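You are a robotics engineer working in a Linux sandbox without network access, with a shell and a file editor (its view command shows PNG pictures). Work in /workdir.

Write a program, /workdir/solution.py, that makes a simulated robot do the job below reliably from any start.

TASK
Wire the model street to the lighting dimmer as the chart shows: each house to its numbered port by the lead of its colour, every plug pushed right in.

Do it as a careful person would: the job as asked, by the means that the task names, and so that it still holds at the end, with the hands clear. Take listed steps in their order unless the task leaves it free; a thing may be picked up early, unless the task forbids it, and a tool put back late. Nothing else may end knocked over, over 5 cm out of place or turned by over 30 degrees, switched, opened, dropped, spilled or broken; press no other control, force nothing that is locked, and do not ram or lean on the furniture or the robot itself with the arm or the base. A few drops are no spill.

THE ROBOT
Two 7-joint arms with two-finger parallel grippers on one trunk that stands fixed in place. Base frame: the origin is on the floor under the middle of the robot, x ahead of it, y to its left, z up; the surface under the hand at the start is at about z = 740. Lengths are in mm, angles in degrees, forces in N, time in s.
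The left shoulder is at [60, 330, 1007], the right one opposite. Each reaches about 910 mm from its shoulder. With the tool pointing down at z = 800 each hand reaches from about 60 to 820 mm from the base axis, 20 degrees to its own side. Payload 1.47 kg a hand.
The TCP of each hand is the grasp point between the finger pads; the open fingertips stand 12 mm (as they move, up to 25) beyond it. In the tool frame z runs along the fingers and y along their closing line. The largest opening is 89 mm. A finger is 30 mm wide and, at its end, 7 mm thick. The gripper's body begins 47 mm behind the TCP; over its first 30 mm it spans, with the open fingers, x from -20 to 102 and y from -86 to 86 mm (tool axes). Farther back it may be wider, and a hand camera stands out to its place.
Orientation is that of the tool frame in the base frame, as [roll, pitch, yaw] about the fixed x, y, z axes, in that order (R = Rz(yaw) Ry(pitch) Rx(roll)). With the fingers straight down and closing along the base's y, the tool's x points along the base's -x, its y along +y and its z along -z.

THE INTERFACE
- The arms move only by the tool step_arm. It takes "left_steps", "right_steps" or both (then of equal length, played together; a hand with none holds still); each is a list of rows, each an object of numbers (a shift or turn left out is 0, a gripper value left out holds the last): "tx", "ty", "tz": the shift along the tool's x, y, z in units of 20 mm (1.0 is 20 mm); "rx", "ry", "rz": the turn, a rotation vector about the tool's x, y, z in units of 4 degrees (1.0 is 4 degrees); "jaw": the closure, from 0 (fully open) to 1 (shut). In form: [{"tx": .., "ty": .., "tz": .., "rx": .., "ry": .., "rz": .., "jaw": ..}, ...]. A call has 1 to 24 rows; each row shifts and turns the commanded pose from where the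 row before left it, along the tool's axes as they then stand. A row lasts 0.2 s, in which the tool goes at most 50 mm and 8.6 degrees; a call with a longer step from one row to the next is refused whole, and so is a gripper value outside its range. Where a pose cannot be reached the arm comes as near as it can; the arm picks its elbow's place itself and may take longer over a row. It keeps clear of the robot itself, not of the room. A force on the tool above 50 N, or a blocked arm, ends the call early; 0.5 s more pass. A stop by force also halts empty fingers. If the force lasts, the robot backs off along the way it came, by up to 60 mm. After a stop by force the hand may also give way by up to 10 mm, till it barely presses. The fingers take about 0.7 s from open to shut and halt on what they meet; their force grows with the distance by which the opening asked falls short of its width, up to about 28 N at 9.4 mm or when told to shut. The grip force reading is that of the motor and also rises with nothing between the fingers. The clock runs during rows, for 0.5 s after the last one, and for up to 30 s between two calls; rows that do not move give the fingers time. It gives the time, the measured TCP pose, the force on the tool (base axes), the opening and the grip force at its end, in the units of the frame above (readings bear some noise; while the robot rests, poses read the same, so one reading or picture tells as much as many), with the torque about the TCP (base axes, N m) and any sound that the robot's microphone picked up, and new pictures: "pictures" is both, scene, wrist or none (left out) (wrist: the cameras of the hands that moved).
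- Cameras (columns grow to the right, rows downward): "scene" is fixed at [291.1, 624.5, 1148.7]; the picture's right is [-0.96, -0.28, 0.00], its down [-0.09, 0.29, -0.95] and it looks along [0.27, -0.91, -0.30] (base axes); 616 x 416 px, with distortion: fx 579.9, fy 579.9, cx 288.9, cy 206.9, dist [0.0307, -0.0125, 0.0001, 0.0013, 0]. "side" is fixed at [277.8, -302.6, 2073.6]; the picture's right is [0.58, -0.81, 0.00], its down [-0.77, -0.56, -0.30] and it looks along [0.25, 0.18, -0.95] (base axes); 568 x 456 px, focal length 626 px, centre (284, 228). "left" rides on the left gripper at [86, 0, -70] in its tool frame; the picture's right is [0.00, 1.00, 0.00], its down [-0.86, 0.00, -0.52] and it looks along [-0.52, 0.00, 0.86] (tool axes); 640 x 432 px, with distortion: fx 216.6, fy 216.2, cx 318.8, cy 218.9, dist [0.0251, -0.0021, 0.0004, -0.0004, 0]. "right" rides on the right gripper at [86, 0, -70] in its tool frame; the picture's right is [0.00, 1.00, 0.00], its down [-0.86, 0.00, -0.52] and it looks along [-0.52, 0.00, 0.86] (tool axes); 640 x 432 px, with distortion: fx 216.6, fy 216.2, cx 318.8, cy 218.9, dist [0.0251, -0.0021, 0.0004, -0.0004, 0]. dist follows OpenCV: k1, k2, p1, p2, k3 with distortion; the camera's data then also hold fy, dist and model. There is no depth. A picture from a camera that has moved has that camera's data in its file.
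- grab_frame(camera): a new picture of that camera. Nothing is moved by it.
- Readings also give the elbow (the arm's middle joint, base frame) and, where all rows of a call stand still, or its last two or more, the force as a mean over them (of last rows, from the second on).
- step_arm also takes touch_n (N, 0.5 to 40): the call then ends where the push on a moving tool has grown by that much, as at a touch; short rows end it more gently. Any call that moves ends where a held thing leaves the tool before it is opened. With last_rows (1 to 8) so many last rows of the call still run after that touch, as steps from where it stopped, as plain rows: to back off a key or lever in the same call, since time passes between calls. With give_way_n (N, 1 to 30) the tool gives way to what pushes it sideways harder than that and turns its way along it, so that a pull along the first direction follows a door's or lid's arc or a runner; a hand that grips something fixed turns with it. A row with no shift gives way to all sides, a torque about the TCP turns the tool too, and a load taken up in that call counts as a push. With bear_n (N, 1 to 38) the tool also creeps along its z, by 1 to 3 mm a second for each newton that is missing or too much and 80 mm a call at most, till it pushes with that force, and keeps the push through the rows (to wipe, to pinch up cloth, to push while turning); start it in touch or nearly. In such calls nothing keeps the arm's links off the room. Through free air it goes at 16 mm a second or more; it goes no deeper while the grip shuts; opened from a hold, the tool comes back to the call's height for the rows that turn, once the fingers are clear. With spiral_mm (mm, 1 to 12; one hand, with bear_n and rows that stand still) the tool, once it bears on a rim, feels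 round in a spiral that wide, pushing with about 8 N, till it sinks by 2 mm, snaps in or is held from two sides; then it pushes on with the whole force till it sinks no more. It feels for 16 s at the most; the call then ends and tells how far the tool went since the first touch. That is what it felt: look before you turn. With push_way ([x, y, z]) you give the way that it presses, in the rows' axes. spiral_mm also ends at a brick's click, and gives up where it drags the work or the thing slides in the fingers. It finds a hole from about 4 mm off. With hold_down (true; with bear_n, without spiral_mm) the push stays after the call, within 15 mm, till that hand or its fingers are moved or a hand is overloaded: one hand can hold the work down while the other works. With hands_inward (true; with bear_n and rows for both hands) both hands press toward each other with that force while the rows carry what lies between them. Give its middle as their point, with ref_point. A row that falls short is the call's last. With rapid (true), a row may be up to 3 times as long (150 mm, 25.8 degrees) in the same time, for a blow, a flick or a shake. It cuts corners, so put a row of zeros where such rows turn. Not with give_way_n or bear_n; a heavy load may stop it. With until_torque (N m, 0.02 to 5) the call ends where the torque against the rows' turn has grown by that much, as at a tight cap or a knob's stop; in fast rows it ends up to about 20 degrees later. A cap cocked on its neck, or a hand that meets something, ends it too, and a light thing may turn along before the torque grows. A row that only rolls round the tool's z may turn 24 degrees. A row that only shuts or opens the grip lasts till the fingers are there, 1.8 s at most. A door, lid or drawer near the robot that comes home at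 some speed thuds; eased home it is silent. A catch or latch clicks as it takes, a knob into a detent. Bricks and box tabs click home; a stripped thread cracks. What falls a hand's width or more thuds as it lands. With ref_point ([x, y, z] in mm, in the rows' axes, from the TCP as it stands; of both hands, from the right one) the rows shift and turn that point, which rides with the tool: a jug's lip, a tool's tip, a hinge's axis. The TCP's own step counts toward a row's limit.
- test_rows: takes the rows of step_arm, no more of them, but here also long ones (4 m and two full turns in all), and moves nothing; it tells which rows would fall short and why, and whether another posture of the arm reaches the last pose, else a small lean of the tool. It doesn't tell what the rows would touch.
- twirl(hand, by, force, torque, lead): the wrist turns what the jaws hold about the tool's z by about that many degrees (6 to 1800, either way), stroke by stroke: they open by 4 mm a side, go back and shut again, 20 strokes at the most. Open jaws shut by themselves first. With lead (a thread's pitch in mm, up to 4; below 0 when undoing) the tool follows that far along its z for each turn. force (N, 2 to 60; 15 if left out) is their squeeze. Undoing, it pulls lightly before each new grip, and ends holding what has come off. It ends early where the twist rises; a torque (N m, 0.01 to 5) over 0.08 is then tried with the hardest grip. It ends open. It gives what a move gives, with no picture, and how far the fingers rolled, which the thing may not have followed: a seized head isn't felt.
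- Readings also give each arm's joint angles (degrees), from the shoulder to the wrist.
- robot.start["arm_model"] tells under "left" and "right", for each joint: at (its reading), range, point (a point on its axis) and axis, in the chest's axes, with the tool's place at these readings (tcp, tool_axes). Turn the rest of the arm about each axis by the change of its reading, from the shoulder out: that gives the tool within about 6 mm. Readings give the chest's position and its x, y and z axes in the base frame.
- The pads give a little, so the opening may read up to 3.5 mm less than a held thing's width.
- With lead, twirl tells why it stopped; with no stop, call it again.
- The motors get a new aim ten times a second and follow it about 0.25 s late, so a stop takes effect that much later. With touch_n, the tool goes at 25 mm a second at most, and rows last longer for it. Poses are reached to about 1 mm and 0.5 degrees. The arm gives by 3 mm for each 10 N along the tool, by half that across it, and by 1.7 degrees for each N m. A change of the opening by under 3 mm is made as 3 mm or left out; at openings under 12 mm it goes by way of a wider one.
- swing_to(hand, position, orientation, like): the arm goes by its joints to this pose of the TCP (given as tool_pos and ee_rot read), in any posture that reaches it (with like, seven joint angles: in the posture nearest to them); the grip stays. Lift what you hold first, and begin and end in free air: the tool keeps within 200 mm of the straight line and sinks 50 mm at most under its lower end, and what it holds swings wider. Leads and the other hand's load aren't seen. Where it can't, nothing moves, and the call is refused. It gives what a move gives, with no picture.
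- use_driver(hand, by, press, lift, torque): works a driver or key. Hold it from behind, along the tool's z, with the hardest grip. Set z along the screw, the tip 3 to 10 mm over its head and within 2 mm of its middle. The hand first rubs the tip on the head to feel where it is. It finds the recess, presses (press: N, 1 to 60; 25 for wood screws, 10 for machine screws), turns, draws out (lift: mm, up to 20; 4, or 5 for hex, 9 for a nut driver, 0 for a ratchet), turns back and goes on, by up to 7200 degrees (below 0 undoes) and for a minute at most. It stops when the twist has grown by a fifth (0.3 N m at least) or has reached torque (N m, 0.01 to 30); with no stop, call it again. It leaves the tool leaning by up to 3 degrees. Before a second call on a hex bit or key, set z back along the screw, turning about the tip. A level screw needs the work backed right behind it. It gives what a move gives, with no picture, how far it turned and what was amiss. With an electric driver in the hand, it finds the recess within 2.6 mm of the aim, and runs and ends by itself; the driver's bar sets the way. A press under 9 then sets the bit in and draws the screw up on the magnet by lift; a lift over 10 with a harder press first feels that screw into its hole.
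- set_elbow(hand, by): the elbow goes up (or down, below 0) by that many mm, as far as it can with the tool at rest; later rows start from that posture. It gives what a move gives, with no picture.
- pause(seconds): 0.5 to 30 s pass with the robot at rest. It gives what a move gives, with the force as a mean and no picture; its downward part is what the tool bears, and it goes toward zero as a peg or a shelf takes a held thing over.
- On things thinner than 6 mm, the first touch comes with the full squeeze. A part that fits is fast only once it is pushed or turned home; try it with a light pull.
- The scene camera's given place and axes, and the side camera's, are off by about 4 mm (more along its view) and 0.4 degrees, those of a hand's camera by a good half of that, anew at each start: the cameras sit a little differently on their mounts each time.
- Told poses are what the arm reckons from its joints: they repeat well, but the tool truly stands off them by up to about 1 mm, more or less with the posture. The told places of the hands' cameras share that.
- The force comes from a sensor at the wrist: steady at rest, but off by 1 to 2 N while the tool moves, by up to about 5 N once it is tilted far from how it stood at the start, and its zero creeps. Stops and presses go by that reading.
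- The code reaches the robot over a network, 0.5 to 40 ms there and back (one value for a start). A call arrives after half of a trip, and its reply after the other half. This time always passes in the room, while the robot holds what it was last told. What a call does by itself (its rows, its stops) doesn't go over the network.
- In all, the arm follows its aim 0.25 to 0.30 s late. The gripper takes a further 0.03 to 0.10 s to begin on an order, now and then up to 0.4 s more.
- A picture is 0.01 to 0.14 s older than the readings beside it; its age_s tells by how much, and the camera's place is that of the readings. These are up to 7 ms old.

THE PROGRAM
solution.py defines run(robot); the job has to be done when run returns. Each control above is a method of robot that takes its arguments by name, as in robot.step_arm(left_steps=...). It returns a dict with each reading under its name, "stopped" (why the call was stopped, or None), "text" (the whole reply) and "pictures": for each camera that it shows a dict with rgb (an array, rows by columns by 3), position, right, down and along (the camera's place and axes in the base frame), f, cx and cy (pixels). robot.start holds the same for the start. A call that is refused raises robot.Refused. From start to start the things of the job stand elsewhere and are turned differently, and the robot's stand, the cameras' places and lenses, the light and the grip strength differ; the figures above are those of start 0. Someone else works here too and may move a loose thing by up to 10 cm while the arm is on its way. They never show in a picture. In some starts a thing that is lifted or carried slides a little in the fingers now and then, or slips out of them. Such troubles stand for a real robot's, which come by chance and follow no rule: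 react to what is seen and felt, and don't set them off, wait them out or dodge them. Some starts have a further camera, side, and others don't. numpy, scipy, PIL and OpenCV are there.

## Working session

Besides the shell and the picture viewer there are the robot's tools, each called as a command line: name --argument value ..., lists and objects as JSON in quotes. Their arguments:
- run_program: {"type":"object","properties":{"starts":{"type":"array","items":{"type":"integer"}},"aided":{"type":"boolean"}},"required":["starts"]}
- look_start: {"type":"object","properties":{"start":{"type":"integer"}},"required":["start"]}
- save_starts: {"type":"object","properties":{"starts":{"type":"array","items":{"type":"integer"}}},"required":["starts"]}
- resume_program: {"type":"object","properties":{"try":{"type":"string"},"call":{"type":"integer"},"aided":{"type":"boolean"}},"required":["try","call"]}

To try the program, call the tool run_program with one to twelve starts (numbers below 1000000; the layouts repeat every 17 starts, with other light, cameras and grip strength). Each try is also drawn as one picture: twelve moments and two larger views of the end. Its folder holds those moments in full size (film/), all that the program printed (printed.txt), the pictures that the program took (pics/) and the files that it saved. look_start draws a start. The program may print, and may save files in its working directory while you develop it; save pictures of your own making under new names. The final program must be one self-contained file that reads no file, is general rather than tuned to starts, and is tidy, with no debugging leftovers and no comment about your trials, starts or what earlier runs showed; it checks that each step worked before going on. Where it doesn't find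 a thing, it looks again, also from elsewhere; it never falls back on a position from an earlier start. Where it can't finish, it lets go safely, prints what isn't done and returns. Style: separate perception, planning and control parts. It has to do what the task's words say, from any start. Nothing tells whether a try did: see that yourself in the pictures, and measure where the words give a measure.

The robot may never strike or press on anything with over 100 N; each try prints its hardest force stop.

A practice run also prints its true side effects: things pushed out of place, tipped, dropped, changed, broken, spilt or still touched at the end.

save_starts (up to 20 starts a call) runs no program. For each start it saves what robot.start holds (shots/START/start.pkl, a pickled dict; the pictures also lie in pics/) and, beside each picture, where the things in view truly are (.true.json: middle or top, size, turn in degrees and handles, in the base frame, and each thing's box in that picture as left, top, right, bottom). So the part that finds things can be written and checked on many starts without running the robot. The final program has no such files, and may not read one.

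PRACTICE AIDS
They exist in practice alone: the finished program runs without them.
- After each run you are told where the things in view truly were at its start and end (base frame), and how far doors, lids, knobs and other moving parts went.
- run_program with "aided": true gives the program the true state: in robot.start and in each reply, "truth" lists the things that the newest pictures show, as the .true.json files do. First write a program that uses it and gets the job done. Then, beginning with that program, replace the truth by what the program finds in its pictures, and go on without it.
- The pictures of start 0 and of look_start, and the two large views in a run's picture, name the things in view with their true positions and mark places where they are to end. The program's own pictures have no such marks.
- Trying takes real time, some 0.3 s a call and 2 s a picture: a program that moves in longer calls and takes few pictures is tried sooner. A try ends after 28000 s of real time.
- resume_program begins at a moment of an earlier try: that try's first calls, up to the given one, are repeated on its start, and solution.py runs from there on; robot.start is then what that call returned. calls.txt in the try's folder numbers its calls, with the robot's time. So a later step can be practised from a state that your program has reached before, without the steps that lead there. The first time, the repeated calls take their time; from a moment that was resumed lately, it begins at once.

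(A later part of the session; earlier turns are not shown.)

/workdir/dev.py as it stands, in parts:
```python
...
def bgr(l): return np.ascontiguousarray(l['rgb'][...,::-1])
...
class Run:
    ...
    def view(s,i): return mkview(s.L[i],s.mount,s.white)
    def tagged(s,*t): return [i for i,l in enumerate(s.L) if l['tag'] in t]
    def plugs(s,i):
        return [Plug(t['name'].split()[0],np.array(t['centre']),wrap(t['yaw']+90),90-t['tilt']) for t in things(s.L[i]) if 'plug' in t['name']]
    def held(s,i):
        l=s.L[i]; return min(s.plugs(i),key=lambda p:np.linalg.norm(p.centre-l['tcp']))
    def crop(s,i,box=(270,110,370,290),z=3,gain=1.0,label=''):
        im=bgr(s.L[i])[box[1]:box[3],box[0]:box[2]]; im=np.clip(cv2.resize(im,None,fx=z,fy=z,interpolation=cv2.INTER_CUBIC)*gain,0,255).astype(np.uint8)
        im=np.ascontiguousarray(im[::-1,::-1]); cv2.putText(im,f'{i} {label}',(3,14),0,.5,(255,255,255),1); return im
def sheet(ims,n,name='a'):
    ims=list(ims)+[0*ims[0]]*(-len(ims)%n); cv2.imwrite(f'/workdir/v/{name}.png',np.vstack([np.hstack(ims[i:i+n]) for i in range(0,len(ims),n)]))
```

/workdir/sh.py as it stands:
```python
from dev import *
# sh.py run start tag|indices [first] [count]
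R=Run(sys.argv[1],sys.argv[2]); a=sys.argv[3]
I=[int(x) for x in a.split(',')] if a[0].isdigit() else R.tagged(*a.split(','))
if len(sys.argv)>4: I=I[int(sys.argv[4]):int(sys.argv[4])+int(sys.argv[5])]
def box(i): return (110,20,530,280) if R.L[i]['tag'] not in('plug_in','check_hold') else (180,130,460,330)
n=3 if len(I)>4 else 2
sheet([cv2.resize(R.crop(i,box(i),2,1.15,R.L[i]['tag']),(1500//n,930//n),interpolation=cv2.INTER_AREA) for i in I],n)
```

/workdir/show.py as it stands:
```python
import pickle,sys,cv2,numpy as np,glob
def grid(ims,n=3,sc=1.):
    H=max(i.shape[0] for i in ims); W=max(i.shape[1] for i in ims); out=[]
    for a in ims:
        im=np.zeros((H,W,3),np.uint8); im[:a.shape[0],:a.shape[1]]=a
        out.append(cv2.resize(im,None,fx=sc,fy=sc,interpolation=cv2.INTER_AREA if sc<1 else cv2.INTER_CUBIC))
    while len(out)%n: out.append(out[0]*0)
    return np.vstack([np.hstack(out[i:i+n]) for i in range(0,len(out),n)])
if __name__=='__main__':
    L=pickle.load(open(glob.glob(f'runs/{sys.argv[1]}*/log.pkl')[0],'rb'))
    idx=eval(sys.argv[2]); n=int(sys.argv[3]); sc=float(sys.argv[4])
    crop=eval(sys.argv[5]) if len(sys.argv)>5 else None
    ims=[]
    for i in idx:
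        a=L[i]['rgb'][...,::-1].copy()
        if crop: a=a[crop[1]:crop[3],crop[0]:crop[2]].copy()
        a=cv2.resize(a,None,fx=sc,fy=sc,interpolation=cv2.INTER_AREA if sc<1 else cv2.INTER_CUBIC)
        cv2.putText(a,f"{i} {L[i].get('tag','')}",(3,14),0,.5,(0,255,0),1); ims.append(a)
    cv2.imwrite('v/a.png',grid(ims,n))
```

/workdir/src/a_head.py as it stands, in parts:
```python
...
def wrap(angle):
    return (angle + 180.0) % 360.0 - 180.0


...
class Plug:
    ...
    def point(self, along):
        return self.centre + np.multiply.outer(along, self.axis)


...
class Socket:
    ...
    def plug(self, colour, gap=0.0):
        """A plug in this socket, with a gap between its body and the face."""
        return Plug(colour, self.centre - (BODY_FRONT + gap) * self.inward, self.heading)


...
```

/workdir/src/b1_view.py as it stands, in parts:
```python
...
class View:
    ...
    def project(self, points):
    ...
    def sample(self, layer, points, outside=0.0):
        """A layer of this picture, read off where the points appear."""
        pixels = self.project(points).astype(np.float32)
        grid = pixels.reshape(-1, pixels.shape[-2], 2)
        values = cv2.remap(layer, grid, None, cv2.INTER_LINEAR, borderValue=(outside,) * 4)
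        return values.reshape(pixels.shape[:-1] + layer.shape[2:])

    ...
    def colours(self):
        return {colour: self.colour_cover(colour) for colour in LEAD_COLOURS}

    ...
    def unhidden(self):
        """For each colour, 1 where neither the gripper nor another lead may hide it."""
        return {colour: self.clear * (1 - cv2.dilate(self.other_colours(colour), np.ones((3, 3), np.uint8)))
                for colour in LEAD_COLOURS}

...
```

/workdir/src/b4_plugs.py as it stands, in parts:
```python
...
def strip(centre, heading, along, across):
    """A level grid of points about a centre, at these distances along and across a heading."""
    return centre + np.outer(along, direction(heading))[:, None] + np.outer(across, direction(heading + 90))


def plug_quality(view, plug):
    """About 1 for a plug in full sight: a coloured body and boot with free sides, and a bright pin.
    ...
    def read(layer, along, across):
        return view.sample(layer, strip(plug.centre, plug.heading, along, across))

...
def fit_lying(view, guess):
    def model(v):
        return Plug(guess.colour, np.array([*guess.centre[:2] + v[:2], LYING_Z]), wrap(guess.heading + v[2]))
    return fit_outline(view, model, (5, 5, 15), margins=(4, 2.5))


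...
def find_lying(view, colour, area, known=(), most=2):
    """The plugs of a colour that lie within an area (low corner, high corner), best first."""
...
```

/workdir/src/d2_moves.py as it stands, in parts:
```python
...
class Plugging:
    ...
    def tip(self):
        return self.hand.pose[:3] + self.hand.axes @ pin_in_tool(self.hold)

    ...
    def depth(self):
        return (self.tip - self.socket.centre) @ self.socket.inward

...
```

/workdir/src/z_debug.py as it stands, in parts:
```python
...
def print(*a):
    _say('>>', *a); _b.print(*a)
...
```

```bash
cd /workdir && python3 - <<'E'
from dev import *
for st in (18,19,20,21,22,23,25,26,28,29,31,32):
    R=Run('017',st); C=np.array([s.centre for s in R.room.sockets]); H=[r[0].heading for r in R.rows]
    y0=66+50*round((C[0,1]-66)/50); T=np.array([[568+50*round((C[0,0]-568)/50),y0+d,774] for d in (0,-60,-120,-180,-262,-312,-362,-412)])
    E=C-T; print(st,'err house',E[:4].mean(0),'port',E[4:].mean(0),'head',np.round(H,1),'mount',np.round(R.mount,2))
E
grep -n "" runs/017_start21/trace.txt | grep -E "choose_plug|approach|pic|>>" | tail -42 | sed -E "s/, /,/g; s/ +/ /g" | cut -c1-140 | head -24; python3 sh.py 017 21 survey 4 6
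```

```text
18 err house [-1.5 -2.2 -0.3] port [-0.8 -0.2 -0.4] head [ 0.2 -0.2] mount [ 87.8  -0.1 -69.2]
19 err house [ 1.  -1.2 -2.7] port [ 0.  -1.2 -1.2] head [-0.1  0.1] mount [ 86.8   1.4 -67.5]
20 err house [-0.7 -3.  -2. ] port [-1.8 -1.4 -0.9] head [ 0.3 -0.8] mount [ 85.5  -0.8 -67.3]
21 err house [ 1.  -0.8 -1.5] port [ 0.8 -0.7 -0.8] head [0.1 0.1] mount [ 84.2   0.8 -68.6]
22 err house [-0.1  0.4 -1.5] port [ 1.2  0.4 -1.7] head [0.2 0.1] mount [ 80.5  -1.  -65.7]
23 err house [ 2.   0.4 -0.5] port [ 1.1  0.4 -0.4] head [-0.2 -0.1] mount [ 85.8  -2.  -71.8]
25 err house [ 1.6 -0.9 -2.4] port [ 0.3 -1.1 -1.2] head [0. 0.] mount [ 86.4   2.5 -71.6]
26 err house [-0.6 -0.4 -0.8] port [-0.   0.5 -0.7] head [ 0.1 -0.1] mount [ 86.1   0.5 -73.5]
28 err house [1.8 2.  1. ] port [1.9 1.2 0.6] head [0.1 0.1] mount [ 85.1   1.4 -68. ]
29 err house [ 0.5  0.6 -0.9] port [ 0.5  0.8 -1. ] head [ 0.  -0.1] mount [ 81.7   2.5 -68.7]
31 err house [ 0.3  0.4 -1.2] port [ 1.6  0.1 -1.7] head [0.2 0.1] mount [ 83.8   2.5 -68.9]
32 err house [ 0.1 -0.6 -1. ] port [ 1.2  0.  -0.4] head [0.4 0.2] mount [ 86.4  -2.4 -68.7]
358:# choose_plug None
360: pic 65 survey
361:# choose_plug None
363: pic 66 inspect
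369: pic 67 inspect
375: pic 68 survey
376:# choose_plug None
378: pic 69 survey
379:# choose_plug None
381: pic 70 survey
382:# choose_plug None
384: pic 71 survey
385:# choose_plug None
387: pic 72 survey
388:# choose_plug None
390: pic 73 inspect
396: pic 74 inspect
402: pic 75 survey
403:# choose_plug None
405: pic 76 survey
406:# choose_plug None
408: pic 77 survey
409:# choose_plug None
411: pic 78 survey
```

View /workdir/v/a.png

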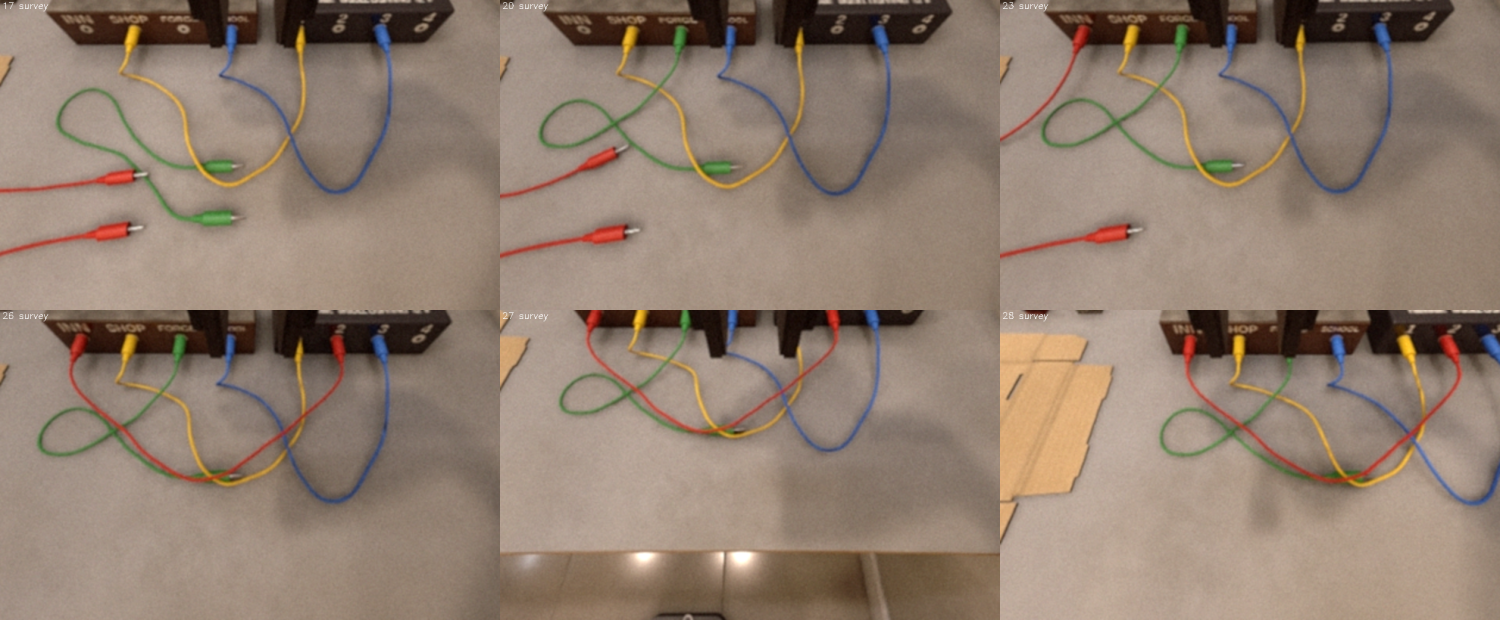

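```bash
cd /workdir && cat src/b1_view.py src/b4_plugs.py
```

```text
# ======================================================================================
# Perception
# ======================================================================================

CAMERA_MOUNT = np.array([85.5, 0.0, -70.0])  # tool frame, before calibration

# Hue, its leeway, and the saturation at which a pixel counts as half covered.
LEAD_COLOURS = {"red": (2, 13, 0.34), "yellow": (53, 17, 0.45), "green": (125, 40, 0.21), "blue": (220, 35, 0.32)}


class View:
    """A picture of the hand camera, with the pose and the opening at which it was taken."""

    def __init__(self, picture, tcp, tool, opening, mount, white=(1.0, 1.0, 1.0)):
        self.rgb = picture["rgb"].astype(np.float32) / np.asarray(white, np.float32)
        self.tcp, self.tool, self.opening = tcp, tool, opening
        self.position = tcp + tool @ mount
        self.axes = np.array([picture["right"], picture["down"], picture["along"]], float).T
        self.focal = np.array([picture["f"], picture.get("fy", picture["f"])])
        self.middle = np.array([picture["cx"], picture["cy"]])
        self.distortion = np.array(picture.get("dist", np.zeros(5)), float)
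        self.grey = self.rgb.mean(2)
        self.clear = self._clear_of_gripper()

    def from_tool(self, points):
        return np.asarray(points) @ self.tool.T + self.tcp

    def depth(self, points):
        return (np.asarray(points) - self.position) @ self.axes[:, 2]

    def project(self, points):
        local = (np.asarray(points, float) - self.position) @ self.axes
        x, y = np.moveaxis(np.clip(local[..., :2] / np.maximum(local[..., 2:], 1.0), -2.5, 2.5), -1, 0)
        k1, k2, p1, p2, k3 = self.distortion
        r2 = x * x + y * y
        radial = 1 + r2 * (k1 + r2 * (k2 + r2 * k3))
        u = x * radial + 2 * p1 * x * y + p2 * (r2 + 2 * x * x)
        v = y * radial + p1 * (r2 + 2 * y * y) + 2 * p2 * x * y
        return np.stack([u, v], -1) * self.focal + self.middle

    def sample(self, layer, points, outside=0.0):
        """A layer of this picture, read off where the points appear."""
        pixels = self.project(points).astype(np.float32)
        grid = pixels.reshape(-1, pixels.shape[-2], 2)
        values = cv2.remap(layer, grid, None, cv2.INTER_LINEAR, borderValue=(outside,) * 4)
        return values.reshape(pixels.shape[:-1] + layer.shape[2:])

    def colour_cover(self, colour, darkest=0.3):
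        """How far each pixel is covered by a lead's colour, from 0 to 1."""
        middle, leeway, half = LEAD_COLOURS[colour]
        hue, saturation, value = cv2.split(cv2.cvtColor(self.rgb, cv2.COLOR_RGB2HSV))
        lit = np.clip(2.5 * saturation * value / darkest - 0.8, 0, 1) * np.clip(2 * value / darkest - 2, 0, 1)
        near_hue = np.clip((leeway - np.abs(wrap(hue - middle))) / 6 + 0.5, 0, 1)
        return self.clear * lit * near_hue * np.clip(saturation / half - 0.5, 0, 1)

    @cached_property
    def colours(self):
        return {colour: self.colour_cover(colour) for colour in LEAD_COLOURS}

    def other_colours(self, colour):
        return np.max([cover for name, cover in self.colours.items() if name != colour], 0)

    @cached_property
    def unhidden(self):
        """For each colour, 1 where neither the gripper nor another lead may hide it."""
        return {colour: self.clear * (1 - cv2.dilate(self.other_colours(colour), np.ones((3, 3), np.uint8)))
                for colour in LEAD_COLOURS}

    @cached_property
    def shine(self):
        """From 0 to 1, how much whiter than the table around it each pixel is."""
        whiteness = self.rgb.min(2)
        around = cv2.medianBlur(np.uint8(np.clip(100 * self.grey, 1, 255)), 21) / np.float32(100)
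        return self.clear * np.clip(4 * (whiteness / around - 1.02), 0, 1)

    def _clear_of_gripper(self):
        """1 where the picture shows the room, 0 where the gripper is in the way."""
        clear = np.ones(self.grey.shape, np.float32)
        half, tip = self.opening / 2, fingertip_depth(self.opening)
        parts = [box_corners((-20, 31), (-60, 60), (-75, -45))]
        for side in (-1, 1):
            def across(*offsets):
                return side * (half + np.array(offsets))
            parts += [box_corners((-15, 15), across(0, FINGER_THICKNESS), (tip, tip - 45)),
                      box_corners((-15, 15), across(0, 13.5), (tip - 13, tip - 45)),
                      np.vstack([box_corners((-9, 9), across(0, 22), (tip - 33, tip - 50)),
                                 box_corners((-9, 9), across(10, 54), (-38, -55))])]
        for corners in parts:
            outline = cv2.convexHull(np.round(self.project(self.from_tool(corners))).astype(np.int32))
            cv2.fillConvexPoly(clear, outline, 0.0)
        return clear


def table_white(view, sockets):
    """The colour of the grey table before the sockets; later pictures are divided by it."""
    points = np.array([[s.centre - d * s.inward for d in range(20, 150, 5)] for s in sockets])
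    points[..., 2] = TABLE_Z
    return np.median(view.sample(view.rgb, points)[view.sample(view.clear, points) > 0.5], 0)


def fingertip_edges():
    """Points on the open fingertips' outline, with the edge's way and the way out (tool frame)."""
    edges = []
    for s in (-1, 1):
        edges += [((15, s * 51.7, 9.75), (15, s * 51.7, 0.75), (0, s, 0)),
                  ((15, s * 47.35, 11.75), (15, s * 50.5, 11.75), (0, 0, 1)),
                  ((11, s * 44.35, 12.06), (-10, s * 44.35, 12.06), (0, -s, 0)),
                  ((-14.5, s * 44.35, 9.0), (-14.5, s * 44.35, -4.0), (0, -s, 0))]
    start, end, outward = np.array(edges, float).transpose(1, 0, 2)
    return (np.linspace(start, end, 8).reshape(-1, 3), np.tile(unit(end - start), (8, 1)), np.tile(outward, (8, 1)))


def find_edges(view, points, along, outward, reach):
    """The nearest dark-to-light edge across each model edge: pixels, normals, and which were seen."""
    pixels = view.project(points)
    normals = unit((view.project(points + 0.1 * along) - pixels)[:, ::-1] * [1, -1])
    normals *= np.sign(((view.project(points + 0.1 * outward) - pixels) * normals).sum(1))[:, None]
    steps = np.arange(-reach - 1, reach + 1.01, 0.125)
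    probes = pixels[:, None] + steps[:, None] * normals[:, None]
    profile = map_coordinates(gaussian_filter(view.grey, 0.7), [probes[..., 1], probes[..., 0]], order=3)
    rise = profile[:, 16:] - profile[:, :-16]
    best, rows = rise.argmax(1), np.arange(len(rise))
    dark_side, level = profile[rows, np.maximum(best - 4, 0)], np.median(view.grey)
    seen = (rise[rows, best] > 0.14 * level) & (dark_side < 0.5 * level) & (best > 0) & (best < rise.shape[1] - 1)
    return pixels + normals * steps[best + 8, None], normals, seen


def calibrate_mount(views):
    """The camera's true place on the hand, from where the open fingertips appear."""
    points, along, outward = fingertip_edges()
    offset = np.zeros(3)
    for reach in (8, 5, 2.5, 2):
        found = [find_edges(view, view.from_tool(points - offset), along @ view.tool.T, outward @ view.tool.T, reach)
                 for view in views]

        def misfit(trial):
            gaps = [((view.project(view.from_tool(points - trial)) - pixels) * normals).sum(1)[seen]
                    for view, (pixels, normals, seen) in zip(views, found)]
            return np.concatenate(gaps + [0.1 * trial])

        offset = least_squares(misfit, offset, loss="soft_l1", f_scale=0.3).x
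    return CAMERA_MOUNT + offset


# ---- Plugs and cords ------------------------------------------------------------------

LYING_Z = TABLE_Z + BODY_RADIUS
CIRCLE = np.column_stack([f(np.linspace(0, 2 * np.pi, 12, endpoint=False)) for f in (np.cos, np.sin)])
BODY = ((BODY_FRONT, BODY_RADIUS), (BODY_BACK, BODY_RADIUS))
BOOT = ((BODY_BACK, BOOT_RADII[1]), (BOOT_END, BOOT_RADII[0]))
CORD_STUB = ((BOOT_END, CORD_RADIUS), (BOOT_END - 6, CORD_RADIUS))


def outside_by(view, plug, pixels, parts=(BODY, BOOT, CORD_STUB)):
    """How many pixels each pixel lies outside the plug's outline; below 0 inside."""
    axis = plug.axis
    side = unit(np.cross(axis, view.position - plug.centre))
    circle = CIRCLE @ [side, np.cross(side, axis)]
    along, radius = np.array(parts).transpose(2, 0, 1)[..., None, None]
    distances = []
    for rim in view.project(plug.centre + along * axis + radius * circle).reshape(len(parts), -1, 2):
        outline = rim[cv2.convexHull(rim.astype(np.float32), returnPoints=False)[:, 0]]
        normals = (np.roll(outline, -1, 0) - outline)[:, ::-1] * [1, -1]
        normals /= np.linalg.norm(normals, axis=1, keepdims=True) + 1e-9
        distances.append((pixels @ normals.T - (outline * normals).sum(1)).max(1))
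    return np.min(distances, 0)


def pixels_around(view, plug, margin):
    """The pixels within about margin mm of the plug's outline."""
    scale = view.focal[0] / max(view.depth(plug.centre), 30)
    ends = view.project(plug.point([BOOT_END - 6, BODY_FRONT]))
    reach, size = 2 * (BODY_RADIUS + margin) * scale, view.grey.shape[::-1]
    low, high = np.clip([ends.min(0) - reach, ends.max(0) + reach], 0, size).astype(int)
    pixels = np.mgrid[low[0]:high[0], low[1]:high[1]].reshape(2, -1).T
    return pixels[outside_by(view, plug, pixels) < margin * scale]


def fit_outline(view, model, spread, margins):
    """The plug model(values) whose outline fits the view best, for values within about spread of zero.

    Each pass looks at so many mm around the outline. What fingers or other leads hide is left out.
    """
    values, spread = np.zeros(len(spread)), np.array(spread, float)
    colour = model(values).colour
    for margin in margins:
        pixels = pixels_around(view, model(values), margin)
        cover, weight = (layer[pixels[:, 1], pixels[:, 0]] for layer in (view.colours[colour], view.unhidden[colour]))

        def misfit(trial):
            inside = 0.5 - 0.5 * np.tanh(outside_by(view, model(trial), pixels))
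            return np.concatenate([weight * (inside - cover), trial / spread])

        values = least_squares(misfit, values, loss="soft_l1", f_scale=0.3, xtol=1e-3, ftol=1e-3, max_nfev=15).x
    plug = model(values)
    plug.quality = plug_quality(view, plug)
    return plug


def strip(centre, heading, along, across):
    """A level grid of points about a centre, at these distances along and across a heading."""
    return centre + np.outer(along, direction(heading))[:, None] + np.outer(across, direction(heading + 90))


def plug_quality(view, plug):
    """About 1 for a plug in full sight: a coloured body and boot with free sides, and a bright pin.

    A bunch of cords is told from it by going on where the pin should be.
    """
    def read(layer, along, across):
        return view.sample(layer, strip(plug.centre, plug.heading, along, across))

    def filled(along, across):
        weight = read(view.unhidden[plug.colour], along, across)
        return ((read(cover, along, across) * weight).mean() + 0.05) / (0.95 * weight.mean() + 0.1)

    cover, sides = view.colours[plug.colour], (-1, 1)
    body = sorted(filled(np.arange(8) + back, side * np.arange(1.5, 5)) for back in (-14, -6, 2) for side in sides)
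    boot = filled(np.arange(BOOT_END - 5, BODY_BACK - 4), [-1, 0, 1])
    pin = read(view.shine, np.arange(BODY_FRONT + 4, PIN_TIP - 1), [-1, 0, 1]).mean()
    beside = [read(cover, np.arange(BOOT_END, BODY_FRONT), side * np.arange(9, 13)).mean() for side in sides]
    going_on = np.sort(read(cover, np.arange(17, 32, 2), np.arange(-13, 14)).sum(1))[1] / (4 * CORD_RADIUS)
    hidden = 1 - read(view.unhidden[plug.colour], np.arange(BODY_BACK, BODY_FRONT), np.arange(-5, 6)).mean()
    return (0.65 * np.mean(body[:3]) + 0.2 * boot + 0.25 * pin
            - min(beside) - 0.1 * max(beside) - 0.4 * min(going_on, 1) - 0.5 * hidden ** 4)


def fit_lying(view, guess):
    def model(v):
        return Plug(guess.colour, np.array([*guess.centre[:2] + v[:2], LYING_Z]), wrap(guess.heading + v[2]))
    return fit_outline(view, model, (5, 5, 15), margins=(4, 2.5))


def fit_seated(view, colour, socket):
    """Fit a plug in a socket; also gives the gap between its body and the face."""
    def model(v):
        return Socket(socket.centre + v[1] * socket.left, socket.heading).plug(colour, gap=v[0])
    plug = fit_outline(view, model, (8, 1), margins=(9, 4))
    return plug, (socket.centre - plug.point(BODY_FRONT)) @ socket.inward


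def without_plugs(view, cover, plugs, margin=1.5):
    """A colour cover with these plugs rubbed out."""
    cover = cover.copy()
    for plug in plugs:
        pixels = pixels_around(view, plug, margin)
        cover[pixels[:, 1], pixels[:, 0]] = 0
    return cover


def table_grid(low, high, z, step=1.0):
    xs, ys = np.arange(low[0], high[0], step), np.arange(low[1], high[1], step)
    return np.dstack(np.broadcast_arrays(xs[:, None], ys[None], z))


def plug_filters(heading, step):
    """Filters for the colour and for the shine of a plug seen from above with this heading."""
    x, y = np.mgrid[-20:21, -20:21] * step
    way = direction(heading)
    along, across = x * way[0] + y * way[1], np.abs(y * way[0] - x * way[1])
    body = (along > BODY_BACK) & (along < BODY_FRONT) & (across < BODY_RADIUS)
    boot = (along > BOOT_END) & (along <= BODY_BACK) & (across < BOOT_RADII[0])
    pin = (along > BODY_FRONT + 2) & (along < PIN_TIP) & (across < PIN_RADIUS)
    around = (along > BOOT_END) & (along < BODY_FRONT + 8) & (across < 12) & ((across > 8) | (along > BODY_FRONT + 3))
    return np.float32(0.8 * body / body.sum() + 0.2 * boot / boot.sum() - 0.6 * around / around.sum()), np.float32(0.3 * pin / pin.sum())


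def find_lying(view, colour, area, known=(), most=2):
    """The plugs of a colour that lie within an area (low corner, high corner), best first."""
    step, headings = 1.5, np.arange(-180, 180, 10)
    grid = table_grid(area[0] - 30, area[1] + 30, LYING_Z, step)
    cover = np.maximum(without_plugs(view, view.colours[colour], known), 0.35 * view.other_colours(colour))
    plans = view.sample(cover, grid), view.sample(view.shine, grid)
    answers = np.array([sum(cv2.filter2D(plan, -1, kernel, borderType=cv2.BORDER_CONSTANT)
                            for plan, kernel in zip(plans, plug_filters(heading, step))) for heading in headings])
    answers *= np.all((area[0] < grid[..., :2]) & (grid[..., :2] < area[1]), -1)
    peaks = np.argwhere((answers > 0.5) & (answers == maximum_filter(answers, (3, 5, 5), mode="wrap")))
    guesses = [Plug(colour, grid[i, j], headings[k]) for k, i, j in sorted(peaks, key=lambda peak: -answers[tuple(peak)])[:60]]
    for guess in guesses:
        guess.quality = plug_quality(view, guess)
    plugs = []
    for guess in sorted(guesses, key=lambda guess: -guess.quality):
        body = guess.point([-10, -2, 6])
        apart = all(np.linalg.norm(other.point([-10, -2, 6]) - body[:, None], axis=2).min() > 9 for other in plugs)
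        if guess.quality > 0.5 and apart and len(plugs) < most:
            fitted = fit_lying(view, guess)
            plugs.append(fitted if fitted.quality > guess.quality - 0.08 else guess)
    return [plug for plug in plugs if plug.quality > 0.58]


CORD_STEP = 5.0


def trace_cord(view, plug, length=90.0):
    """Points along the cord from the plug's boot, CORD_STEP apart, as far as it can be followed."""
    cover = cv2.GaussianBlur(np.maximum(view.colours[plug.colour], 0.4 * view.other_colours(plug.colour)), (0, 0), 1.0)
    points, heading, blind = [plug.point(BOOT_END)], plug.heading + 180, 0
    turns, ahead = np.arange(-24, 25, 3.0), np.arange(2.0, 16, 2)
    while len(points) * CORD_STEP <= length and blind < 4:
        angles = np.radians(heading + turns[:, None] * (0.8 + ahead / 25))
        probes = points[-1] + ahead[:, None] * np.dstack([np.cos(angles), np.sin(angles), 0 * angles])
        probes[..., 2] = TABLE_Z + CORD_RADIUS + 4 * 0.8 ** len(points)
        heading += turns[(view.sample(cover, probes).mean(1) - 0.1 * (turns / 24) ** 2).argmax()]
        points.append(np.array([*(points[-1] + CORD_STEP * direction(heading))[:2], probes[0, 0, 2]]))
        blind = 0 if view.sample(view.colours[plug.colour], points[-1][None])[0] > 0.3 else blind + 1
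    return np.array(points[:len(points) - blind])


class LeadEnd:
    """A loose plug with the first stretch of its cord, and the clutter of other cords around them.

    A station is a distance along it from the plug's middle, negative toward the cord.
    """

    def __init__(self, view, plug):
        self.view, self.plug, self.cord = view, plug, trace_cord(view, plug)
        self.last_station = BOOT_END - CORD_STEP * (len(self.cord) - 1)
        own = without_plugs(view, view.colours[plug.colour], [plug], margin=2.5)
        for point in self.point(np.arange(self.last_station, BOOT_END)):
            radius = (CORD_RADIUS + 2.5) * view.focal[0] / view.depth(point)
            cv2.circle(own, np.round(view.project(point)).astype(int).tolist(), int(np.ceil(radius)), 0.0, -1)
        self.clutter = np.maximum(own, view.other_colours(plug.colour))

    def point(self, station):
        known = np.vstack([self.cord[::-1], self.plug.point(100.0)])
        stations = [*np.linspace(self.last_station, BOOT_END, len(self.cord)), 100.0]
        return np.stack([np.interp(station, stations, values) for values in known.T], -1)

    def heading(self, station):
        return heading_of(self.point(station + 12) - self.point(station - 12))

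    def cord_length(self, centre, heading, along, across):
        """About how many mm of other cords lie in a strip on either side of a line; what isn't seen counts too."""
        offsets = np.arange(*across) + 0.5
        points = strip(centre, heading, np.arange(*along), [*offsets, *-offsets])
        return self.view.sample(self.clutter, points, outside=0.2).sum() / (2 * CORD_RADIUS)

    def covered_stations(self):
        """Where other cords run over the plug."""
        stations = np.arange(BOOT_END, PIN_TIP)
        points = strip(self.plug.centre + BODY_RADIUS / 2 * UP, self.plug.heading, stations, np.arange(-2, 3))
        return stations[self.view.sample(self.clutter, points).mean(1) > 0.25]
```

```bash
cd /workdir && grep -E "choose_plug|approach|pic|>>|free_spot" runs/017_start23/trace.txt | sed -E "s/, /,/g; s/ +/ /g" | cut -c1-120 | awk '/no longer/{print p3; print p2; print p1; print} {p3=p2; p2=p1; p1=$0}'; cat e11.py; python3 - <<'E'
from dev import *
A=Run('017',21); B=Run('017',23)
ims=[A.crop(i,(250,120,390,210),5,1.2) for i in (26,27,28,29)]
I=B.tagged('look_closely','survey'); print([(i,B.L[i]['tag'][0]) for i in I])
sheet(ims,2)
E
```

```text
 pic 16 survey
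# choose_plug [yellow[522.2,-264.5,746.0] h29 q0.63,G[510.9,-270.8,764.9,29.0,0.0,0.0] o24 w12 touch firm e-20 c0.7]
 pic 17 look_closely
>> Trying again: the yellow plug is no longer where it was.
 pic 18 survey
# choose_plug [yellow[520.8,-265.3,746.0] h30 q0.68,G[507.7,-268.6,766.8,30.0,0.0,-10.0] o24 w12 touch firm e-20 c1.1]
 pic 19 look_closely
>> Trying again: the yellow plug is no longer where it was.
from dev import *
import os
rows=[]; miss=[]; false=[]
t0=time.time(); n=0
for d in sorted(glob.glob('runs/01[1-9]_*')+glob.glob('runs/0[2-9]*_*')):
    run,st=d.split('/')[1].split('_start')
    if len(sys.argv)>1 and run not in sys.argv[1:]: continue
    if not os.path.exists(d+'/job.pkl'): continue
    R=Run(run,st)
    for i in R.tagged('survey'):
        if R.L[i]['truth'] is None: continue
        v=R.view(i); T=R.plugs(i); n+=1
        for c in LEAD_COLOURS:
            seated=[p for p in T if p.colour==c and p.centre[2]>765]; loose=[p for p in T if p.colour==c and p.centre[2]<=765]
            if len(seated)==2: continue
            F=find_lying(v,c,R.room.area,seated,3)
            for p in loose:
                m=[f for f in F if np.linalg.norm((f.centre-p.centre)[:2])<9 and abs(wrap(f.heading-p.heading))<20]
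                if m: rows.append((m[0].quality,*(m[0].centre-p.centre)[:2],wrap(m[0].heading-p.heading))); F=[f for f in F if f is not m[0]]
                else: miss.append((run,st,i,c,p.centre,round(p.heading),round(p.tilt)))
            false+=[(run,st,i,c,f.centre,round(f.heading),round(float(f.quality),2)) for f in F]
rows=np.array(rows); np.set_printoptions(precision=2)
print(n,len(rows),(time.time()-t0)/n); print('q',np.percentile(rows[:,0],[0,1,5,25,50])); print('err',np.percentile(np.abs(rows[:,1:]),[50,95,100],axis=0))
print('MISS',len(miss),*miss[:12],sep='\n'); print('FALSE',len(false),*sorted(false,key=lambda f:-f[-1])[:12],sep='\n')
[(5, 's'), (6, 'l'), (8, 's'), (9, 'l'), (10, 's'), (11, 'l'), (13, 's'), (14, 'l'), (16, 's'), (17, 'l'), (18, 's'), (19, 'l'), (20, 's'), (21, 'l'), (23, 's'), (24, 'l'), (26, 's'), (27, 'l'), (29, 's'), (30, 'l'), (32, 's'), (33, 'l'), (34, 's'), (35, 'l')]
```

```bash
cd /workdir && python3 - <<'E'
from dev import *
A=Run('017',21); B=Run('017',23)
def at(R,i,p,w=55,z=375):
    v=R.view(i); c=v.project(np.array(p)); s=v.focal[0]/v.depth(np.array(p)); r=int(w*s)
    im=cv2.getRectSubPix(bgr(R.L[i]),(2*r,int(1.4*r)),tuple(map(float,c))); im=cv2.resize(im,(z,int(.7*z)),interpolation=cv2.INTER_CUBIC)[::-1,::-1].copy(); cv2.putText(im,str(i),(3,14),0,.5,(255,255,255),1); return im
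ims=[at(A,i,[510,-158,746]) for i in (26,27,28,29)]+[at(B,i,[522,-265,746]) for i in (16,17,18,19)]+[at(B,i,[522,-265,746]) for i in (23,29,32,33)]
sheet(ims,4)
print([str(p) for p in B.plugs(17) if p.colour=='yellow'])
E
python3 e11.py 017
```

```text
["Plug(colour='yellow', centre=array([ 522., -264.,  746.]), heading=31.0, tilt=0, quality=0.0)", "Plug(colour='yellow', centre=array([ 607., -196.,  774.]), heading=0.0, tilt=0, quality=0.0)"]
171 543 1.460062395062363
q [0.58 0.76 0.86 0.94 0.97]
err [[0.62 0.93 0.43]
 [2.44 2.92 1.55]
 [4.64 3.8  4.78]]
MISS
55
('017', '21', 26, 'green', array([ 510., -158.,  746.]), -88, 0)
('017', '21', 27, 'green', array([ 510., -158.,  746.]), -88, 0)
('017', '21', 28, 'green', array([ 510., -158.,  746.]), -88, 0)
('017', '21', 29, 'green', array([ 510., -158.,  746.]), -88, 0)
('017', '21', 30, 'green', array([ 510., -158.,  746.]), -88, 0)
('017', '21', 33, 'green', array([ 510., -158.,  746.]), -88, 0)
('017', '21', 34, 'green', array([ 510., -158.,  746.]), -88, 0)
('017', '21', 35, 'green', array([ 510., -158.,  746.]), -88, 0)
('017', '21', 36, 'green', array([ 510., -158.,  746.]), -88, 0)
('017', '21', 37, 'green', array([ 510., -158.,  746.]), -88, 0)
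('017', '21', 40, 'green', array([ 510., -158.,  746.]), -88, 0)
('017', '21', 41, 'green', array([ 510., -158.,  746.]), -88, 0)
FALSE
11
('017', '20', 24, 'blue', array([ 671.21, -114.74,  746.  ]), 0, 1.07)
('017', '20', 18, 'green', array([671.93, -48.1 , 746.  ]), 1, 1.05)
('017', '20', 10, 'yellow', array([ 670.08, -204.37,  746.  ]), -1, 1.01)
('017', '22', 30, 'yellow', array([ 464.7 , -249.95,  746.  ]), 165, 0.98)
('017', '29', 16, 'blue', array([ 502.67, -192.61,  746.  ]), -100, 0.64)
('017', '29', 22, 'blue', array([ 502.17, -193.62,  746.  ]), -100, 0.64)
('017', '20', 30, 'red', array([673.48,  82.29, 746.  ]), -2, 0.63)
('017', '29', 14, 'blue', array([ 502.11, -193.03,  746.  ]), -100, 0.62)
('017', '29', 19, 'blue', array([ 502.45, -192.81,  746.  ]), -100, 0.62)
('017', '29', 25, 'blue', array([ 502.4 , -192.67,  746.  ]), -101, 0.61)
('017', '18', 10, 'yellow', array([ 610.92, -139.57,  746.  ]), -93, 0.6)
```

View /workdir/v/a.png

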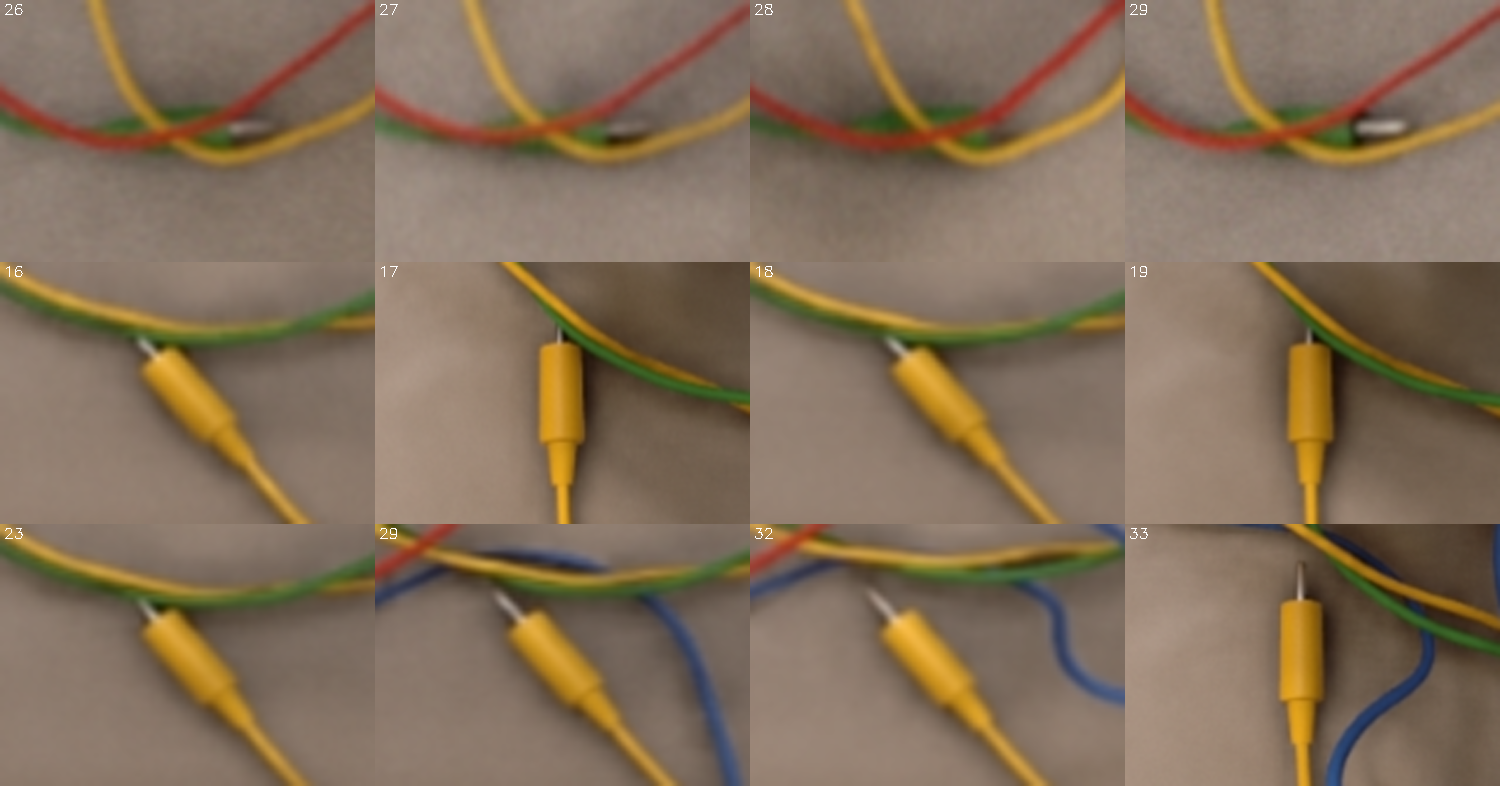

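```bash
cd /workdir && python3 - <<'E'
def sub(f,a,b):
    s=open(f).read(); assert s.count(a)==1,(f,a,s.count(a)); open(f,'w').write(s.replace(a,b))
f='src/b4_plugs.py'
sub(f,'''def find_lying(view, colour, area, known=(), most=2):
    """The plugs of a colour that lie within an area (low corner, high corner), best first."""''','''def find_lying(view, colour, area, known, most, least_quality):
    """The plugs of a colour that lie within an area (low corner, high corner), best first."""''')
sub(f,'(answers > 0.5)','(answers > least_quality - 0.08)')
sub(f,'guess.quality > 0.5 and','guess.quality > least_quality - 0.08 and')
sub(f,'plug.quality > 0.58]','plug.quality > least_quality]')
sub('e11.py','seated,3)','seated,3,0.58)')
E
python3 - <<'E'
from dev import *
R=Run('017',21)
for i in (26,27,28,29,30):
    v=R.view(i); T=R.plugs(i); seated=[Socket(c,h).plug(k) for k,c,h,home in R.conn if home and k=='green']
    t=[p for p in T if p.colour=='green' and p.centre[2]<760][0]
    print(i,'true q',round(plug_quality(v,t),2),round(fit_lying(v,t).quality,2),[(f.centre[:2].round().tolist(),round(f.heading),round(float(f.quality),2)) for f in find_lying(v,'green',R.room.area,seated,4,0.2)])
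# close views: quality of true plug and of best false hypotheses
q=[];fq=[]
for st in (18,19,20,21,22,23,25,26,28,29,31,32):
    R=Run('017',st)
    for i in R.tagged('look_closely'):
        v=R.view(i); T=R.plugs(i); c=v.position
        t=min([p for p in T if p.centre[2]<765],key=lambda p:np.linalg.norm((p.centre-c)[:2]))
        seated=[p for p in T if p.colour==t.colour and p.centre[2]>765]
        F=find_lying(v,t.colour,(t.centre[:2]-60,t.centre[:2]+60),seated,4,0.15)
        for f in F:
            ok=any(np.linalg.norm((f.centre-p.centre)[:2])<9 for p in T if p.colour==t.colour)
            (q if ok else fq).append((round(float(f.quality),2),st,i))
print(sorted(q)[:12]); print(sorted(fq)[::-1][:12])
E
```

```text
26 true q 0.09 0.11 [([674.0, -96.0], 1, 1.03), ([574.0, -25.0], 43, 0.34), ([520.0, -99.0], -113, 0.32), ([671.0, -95.0], 3, 1.01)]
27 true q 0.05 -0.0 [([517.0, -105.0], -109, 0.3), ([674.0, -94.0], 5, 0.49), ([387.0, -198.0], 70, 0.29), ([395.0, -78.0], -89, 0.29)]
28 true q 0.05 0.05 [([668.0, -194.0], -50, 0.33), ([666.0, -113.0], -9, 0.29), ([669.0, -216.0], 0, 0.29), ([644.0, -109.0], -20, 0.21)]
29 true q 0.19 0.16 [([551.0, -54.0], 47, 0.36), ([666.0, -205.0], -20, 0.29), ([669.0, -228.0], 50, 0.29), ([574.0, -61.0], 152, 0.28)]
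30 true q 0.33 0.39 [([511.0, -158.0], -87, 0.38), ([669.0, -96.0], 1, 0.97), ([543.0, -64.0], 49, 0.26), ([669.0, -411.0], -30, 0.29)]
[(0.18, 28, 12), (0.31, 21, 12), (0.56, 23, 19), (0.57, 23, 17), (0.65, 19, 11), (0.71, 28, 18), (0.75, 28, 15), (0.75, 32, 31), (0.75, 32, 31), (0.8, 18, 13), (0.8, 26, 33), (0.8, 26, 33)]
[(0.63, 19, 23), (0.62, 29, 26), (0.59, 18, 6), (0.45, 32, 14), (0.44, 23, 33), (0.43, 23, 35), (0.43, 22, 31), (0.41, 31, 30), (0.41, 22, 6), (0.41, 19, 21), (0.4, 32, 29), (0.4, 22, 29)]
```

```bash
cd /workdir && git status >/dev/null 2>&1; python3 - <<'E'
from dev import *
def st(v,p):
    g=strip(p.centre,p.heading,np.arange(-14,10),np.arange(-4,5)); own=v.sample(v.colours[p.colour],g); un=v.sample(v.unhidden[p.colour],g)
    return round(float(own.mean()),2),round(float((un*(1-own)).mean()),2)
R=Run('017',21); v=R.view(23); seated=[Socket(c,h).plug(k) for k,c,h,home in R.conn if home and k=='green']
t=find_lying(v,'green',R.room.area,seated,1,0.58)[0]; print(t)
print([st(R.view(i),t) for i in (26,27,28,29,30)],[st(R.view(i),fit_lying(R.view(i),t)) for i in (26,27,28,29,30)])
tr=[];fa=[];sl=[]
for s in (18,19,20,21,22,23,25,26,28,29,31,32):
    R=Run('017',s)
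    for i in R.tagged('look_closely'):
        v=R.view(i); T=R.plugs(i); c=v.position
        t=min([p for p in T if p.centre[2]<765],key=lambda p:np.linalg.norm((p.centre-c)[:2]))
        seated=[p for p in T if p.colour==t.colour and p.centre[2]>765]
        for f in find_lying(v,t.colour,(t.centre[:2]-60,t.centre[:2]+60),seated,4,0.25):
            ok=any(np.linalg.norm((f.centre-p.centre)[:2])<9 for p in T if p.colour==t.colour)
            (tr if ok else fa).append((*st(v,f)[::-1],round(float(f.quality),2),s,i))
        if i+1<len(R.L) and R.L[i+1]['tag']=='staged':
            l=R.L[i+1]; h=R.held(i+1); sl.append([*((h.centre-l['tcp'])@l['tool']),h.tilt,s])
print(sorted(tr)[::-1][:8]); print(sorted(fa)[:10]); sl=np.array(sl); print(np.percentile(sl[:,:4],[0,5,25,50,75,95,100],axis=0))
E
```

```text
Plug(colour='green', centre=array([ 510. , -158.7,  746. ]), heading=np.float64(-88.52970131306846), tilt=0.0, quality=np.float32(0.9376248))
[(0.08, 0.24), (0.07, 0.2), (0.12, 0.17), (0.11, 0.2), (0.25, 0.05)] [(0.1, 0.24), (0.09, 0.18), (0.16, 0.15), (0.09, 0.2), (0.32, 0.05)]
[(0.28, 0.72, 0.31, 21, 12), (0.03, 0.97, 0.96, 28, 12), (0.03, 0.97, 0.93, 29, 17), (0.03, 0.77, 0.92, 22, 21), (0.03, 0.65, 0.75, 32, 31), (0.03, 0.64, 0.75, 32, 31), (0.02, 0.98, 0.93, 28, 9), (0.02, 0.98, 0.89, 29, 15)]
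[(0.03, 0.97, 0.29, 22, 29), (0.05, 0.9, 0.62, 29, 26), (0.06, 0.94, 0.45, 32, 14), (0.08, 0.33, 0.32, 26, 18), (0.11, 0.4, 0.43, 23, 35), (0.14, 0.48, 0.39, 23, 35), (0.15, 0.41, 0.33, 23, 17), (0.16, 0.41, 0.31, 23, 19), (0.16, 0.52, 0.29, 22, 21), (0.18, 0.33, 0.38, 29, 30)]
[[-15.3  -2.2  15.4  -6. ]
 [-11.7  -0.9  17.5  -1. ]
 [ -8.7  -0.6  18.6   0. ]
 [ -8.2  -0.2  19.2   0. ]
 [ -7.8   0.3  20.    0. ]
 [ -7.    1.3  22.4   0. ]
 [ -6.5   1.5  23.6   5. ]]
```

```bash
cd /workdir && python3 - <<'E'
from dev import *
first=[];later=[]
for s in (18,19,20,21,22,23,25,26,28,29,31,32):
    R=Run('017',s); C=np.array([k.centre for k in R.room.sockets]); y0=66+50*round((C[0,1]-66)/50); Y=y0+np.array((0,-60,-120,-180,-262,-312,-362,-412)); o=[]
    for n,i in enumerate(R.tagged('staged')):
        h=R.held(i); tip=h.point(25); e=[tip[1]-Y[np.abs(Y-tip[1]).argmin()],tip[2]-774,wrap(h.heading),h.tilt]
        (later if n else first).append(e); o.append('%.0f,%.0f'%tuple(e[:2]))
    print(s,' | '.join(o))
for a in (first,later): print(np.mean(a,0),np.std(a,0))
E
```

```text
18 -2,-2 | 2,-1 | -1,-1 | 1,-1 | -3,0 | 2,-1 | 0,-1 | 0,-1
19 -1,-2 | -0,1 | 0,-2 | 0,2 | 1,1 | -2,-2 | 0,-2 | 0,1
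20 -1,-2 | -1,-2 | 0,-0 | 2,-1 | -1,-1 | 1,-0 | -2,-0 | 2,-1
21 -1,-2 | 0,-1 | 0,-0 | 0,0 | 0,0 | 0,-0 | 0,0
22 -1,-1 | 0,0 | -1,1 | 0,0 | -1,0 | -1,0 | -1,0 | -1,0
23 0,0 | 1,0 | 1,-2 | 1,0 | 1,-1 | -1,1 | 1,-1 | 1,-1
25 -2,-2 | 0,1 | 0,0 | 0,-3 | 0,1 | 0,-1 | 1,1 | 0,1
26 -1,-2 | 1,0 | 0,-0 | 1,0 | -1,0 | -1,-2 | 0,0 | 1,0
28 1,3 | -1,-2 | 0,-1 | -1,-3 | 0,0 | -1,-3 | 1,1 | 0,-2
29 0,0 | 0,-1 | 0,-1 | -0,0 | -1,0 | -0,-0 | 1,3 | -1,-1
31 0,-2 | 0,-1 | 0,-1 | -2,-1 | -2,1 | -1,-1 | 0,-1 | -0,0
32 -1,-2 | 1,-1 | 0,0 | 0,0 | 0,1 | 0,-3 | 0,0 | 0,0
[-0.8 -1.2 -0.1 -0.2] [0.9 1.5 0.5 0.8]
[-0.1 -0.5 -2.2 -0.2] [ 1.   1.1 19.6  1. ]
```

```bash
cd /workdir && grep -n "" runs/017_start28/trace.txt | sed -E "s/, /,/g; s/ +/ /g; s/ q \[[^]]*\]//" | awk '/fit_seated/{n++} n>=8' | grep -v fit_seated | cut -c1-130 | sed -n '4,32p'
```

```text
290: . push_home 514.2 [510.2,-53.0,791.7,-0.2,0.1,-0.0] F [0,0,1] g 0.1 op 23.9 
291: . press_on_shoulder 515.6 [510.2,-53.0,791.7,0.3,0.1,0.0] F [0,0,0] g 0.1 op 20.0 
292: . press_on_shoulder 516.6 [515.0,-53.0,790.7,-0.2,-0.1,0.4] F [0,0,1] g 0.1 op 20.0 
293: . press_on_shoulder 517.5 [515.0,-53.0,790.7,-0.2,-0.1,0.4] F [0,0,0] g 0.3 op 7.6 
294: . press_on_shoulder 519.8 [525.3,-53.2,790.0,0.3,-0.2,-0.2] F [0,0,0] g 0.2 op 7.9 TOUCH 
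295: . step 520.6 [525.5,-53.2,790.2,0.4,-0.4,-0.2] F [-3,-1,0] g 0.4 op 7.9 
296: . step 521.4 [525.5,-53.1,790.0,0.1,-0.2,0.0] F [-8,-2,2] g 0.6 op 7.9 
297: . step 522.1 [525.6,-53.2,790.1,0.3,-0.4,-0.0] F [-12,-1,2] g 0.1 op 7.9 
298: . step 522.9 [525.7,-53.0,790.1,0.1,-0.5,-0.3] F [-15,-2,2] g 0.4 op 7.9 
299: . step 523.7 [525.8,-53.2,790.4,0.1,-0.8,-0.1] F [-18,-1,1] g 0.4 op 7.9 
300: . step 524.5 [525.7,-53.3,790.3,0.4,-0.3,0.0] F [-22,-2,3] g 0.7 op 7.9 
301: . step 525.2 [525.8,-53.3,790.5,0.2,-0.5,-0.1] F [-25,-1,1] g 0.6 op 7.9 
302: . step 526.0 [525.9,-53.5,790.6,0.5,-0.7,-0.0] F [-29,-1,1] g 0.9 op 7.9 
303: . step 526.8 [525.8,-53.4,790.5,0.3,-0.3,-0.1] F [-32,-2,1] g 0.3 op 7.9 
304: . step 527.7 [525.7,-53.4,790.5,0.1,-0.1,-0.1] F [-34,0,0] g 0.5 op 7.9 
305: . step 528.5 [525.9,-53.4,790.6,0.2,-0.4,-0.1] F [-35,1,-1] g 0.6 op 7.9 
306: . step 529.2 [525.9,-53.5,790.6,0.3,-0.6,-0.1] F [-36,2,0] g 0.0 op 7.9 
307: . step 530.0 [525.9,-53.6,790.6,0.4,-0.4,-0.0] F [-39,2,2] g 0.0 op 7.9 
308: . step 530.8 [525.8,-53.5,790.5,0.4,-0.2,-0.3] F [-39,2,4] g 0.4 op 7.9 
309: . step 532.1 [525.6,-53.3,790.3,0.2,-0.5,-0.0] F [-3,-1,3] g 0.1 op 7.9 the arm was blocked (hand on something outside); the 
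310: . step 532.9 [525.6,-53.6,790.6,0.3,-0.5,-0.1] F [-5,0,0] g 0.3 op 7.9 
311: . step 533.6 [525.3,-53.4,790.1,-0.1,0.4,-0.1] F [-2,0,1] g 0.8 op 7.9 
312:# press False
313:# press_on_shoulder False
314: . push_home 534.6 [526.7,-54.0,790.0,-0.1,0.9,0.1] F [0,0,0] g 0.1 op 23.9 
315: . rise 539.7 [505.2,-54.0,900.3,-0.2,0.8,0.2] F [0,0,0] g 0.0 op 23.9 
316: . travel 541.2 [581.4,-22.0,909.0,0.3,-0.1,-0.4] F [0,0,1] g 0.1 op 23.9 
317: pic 36 inspect
322: . travel 543.5 [581.4,-269.4,908.7,-0.0,-0.2,0.2] F [0,0,0] g 0.0 op 23.9 
```

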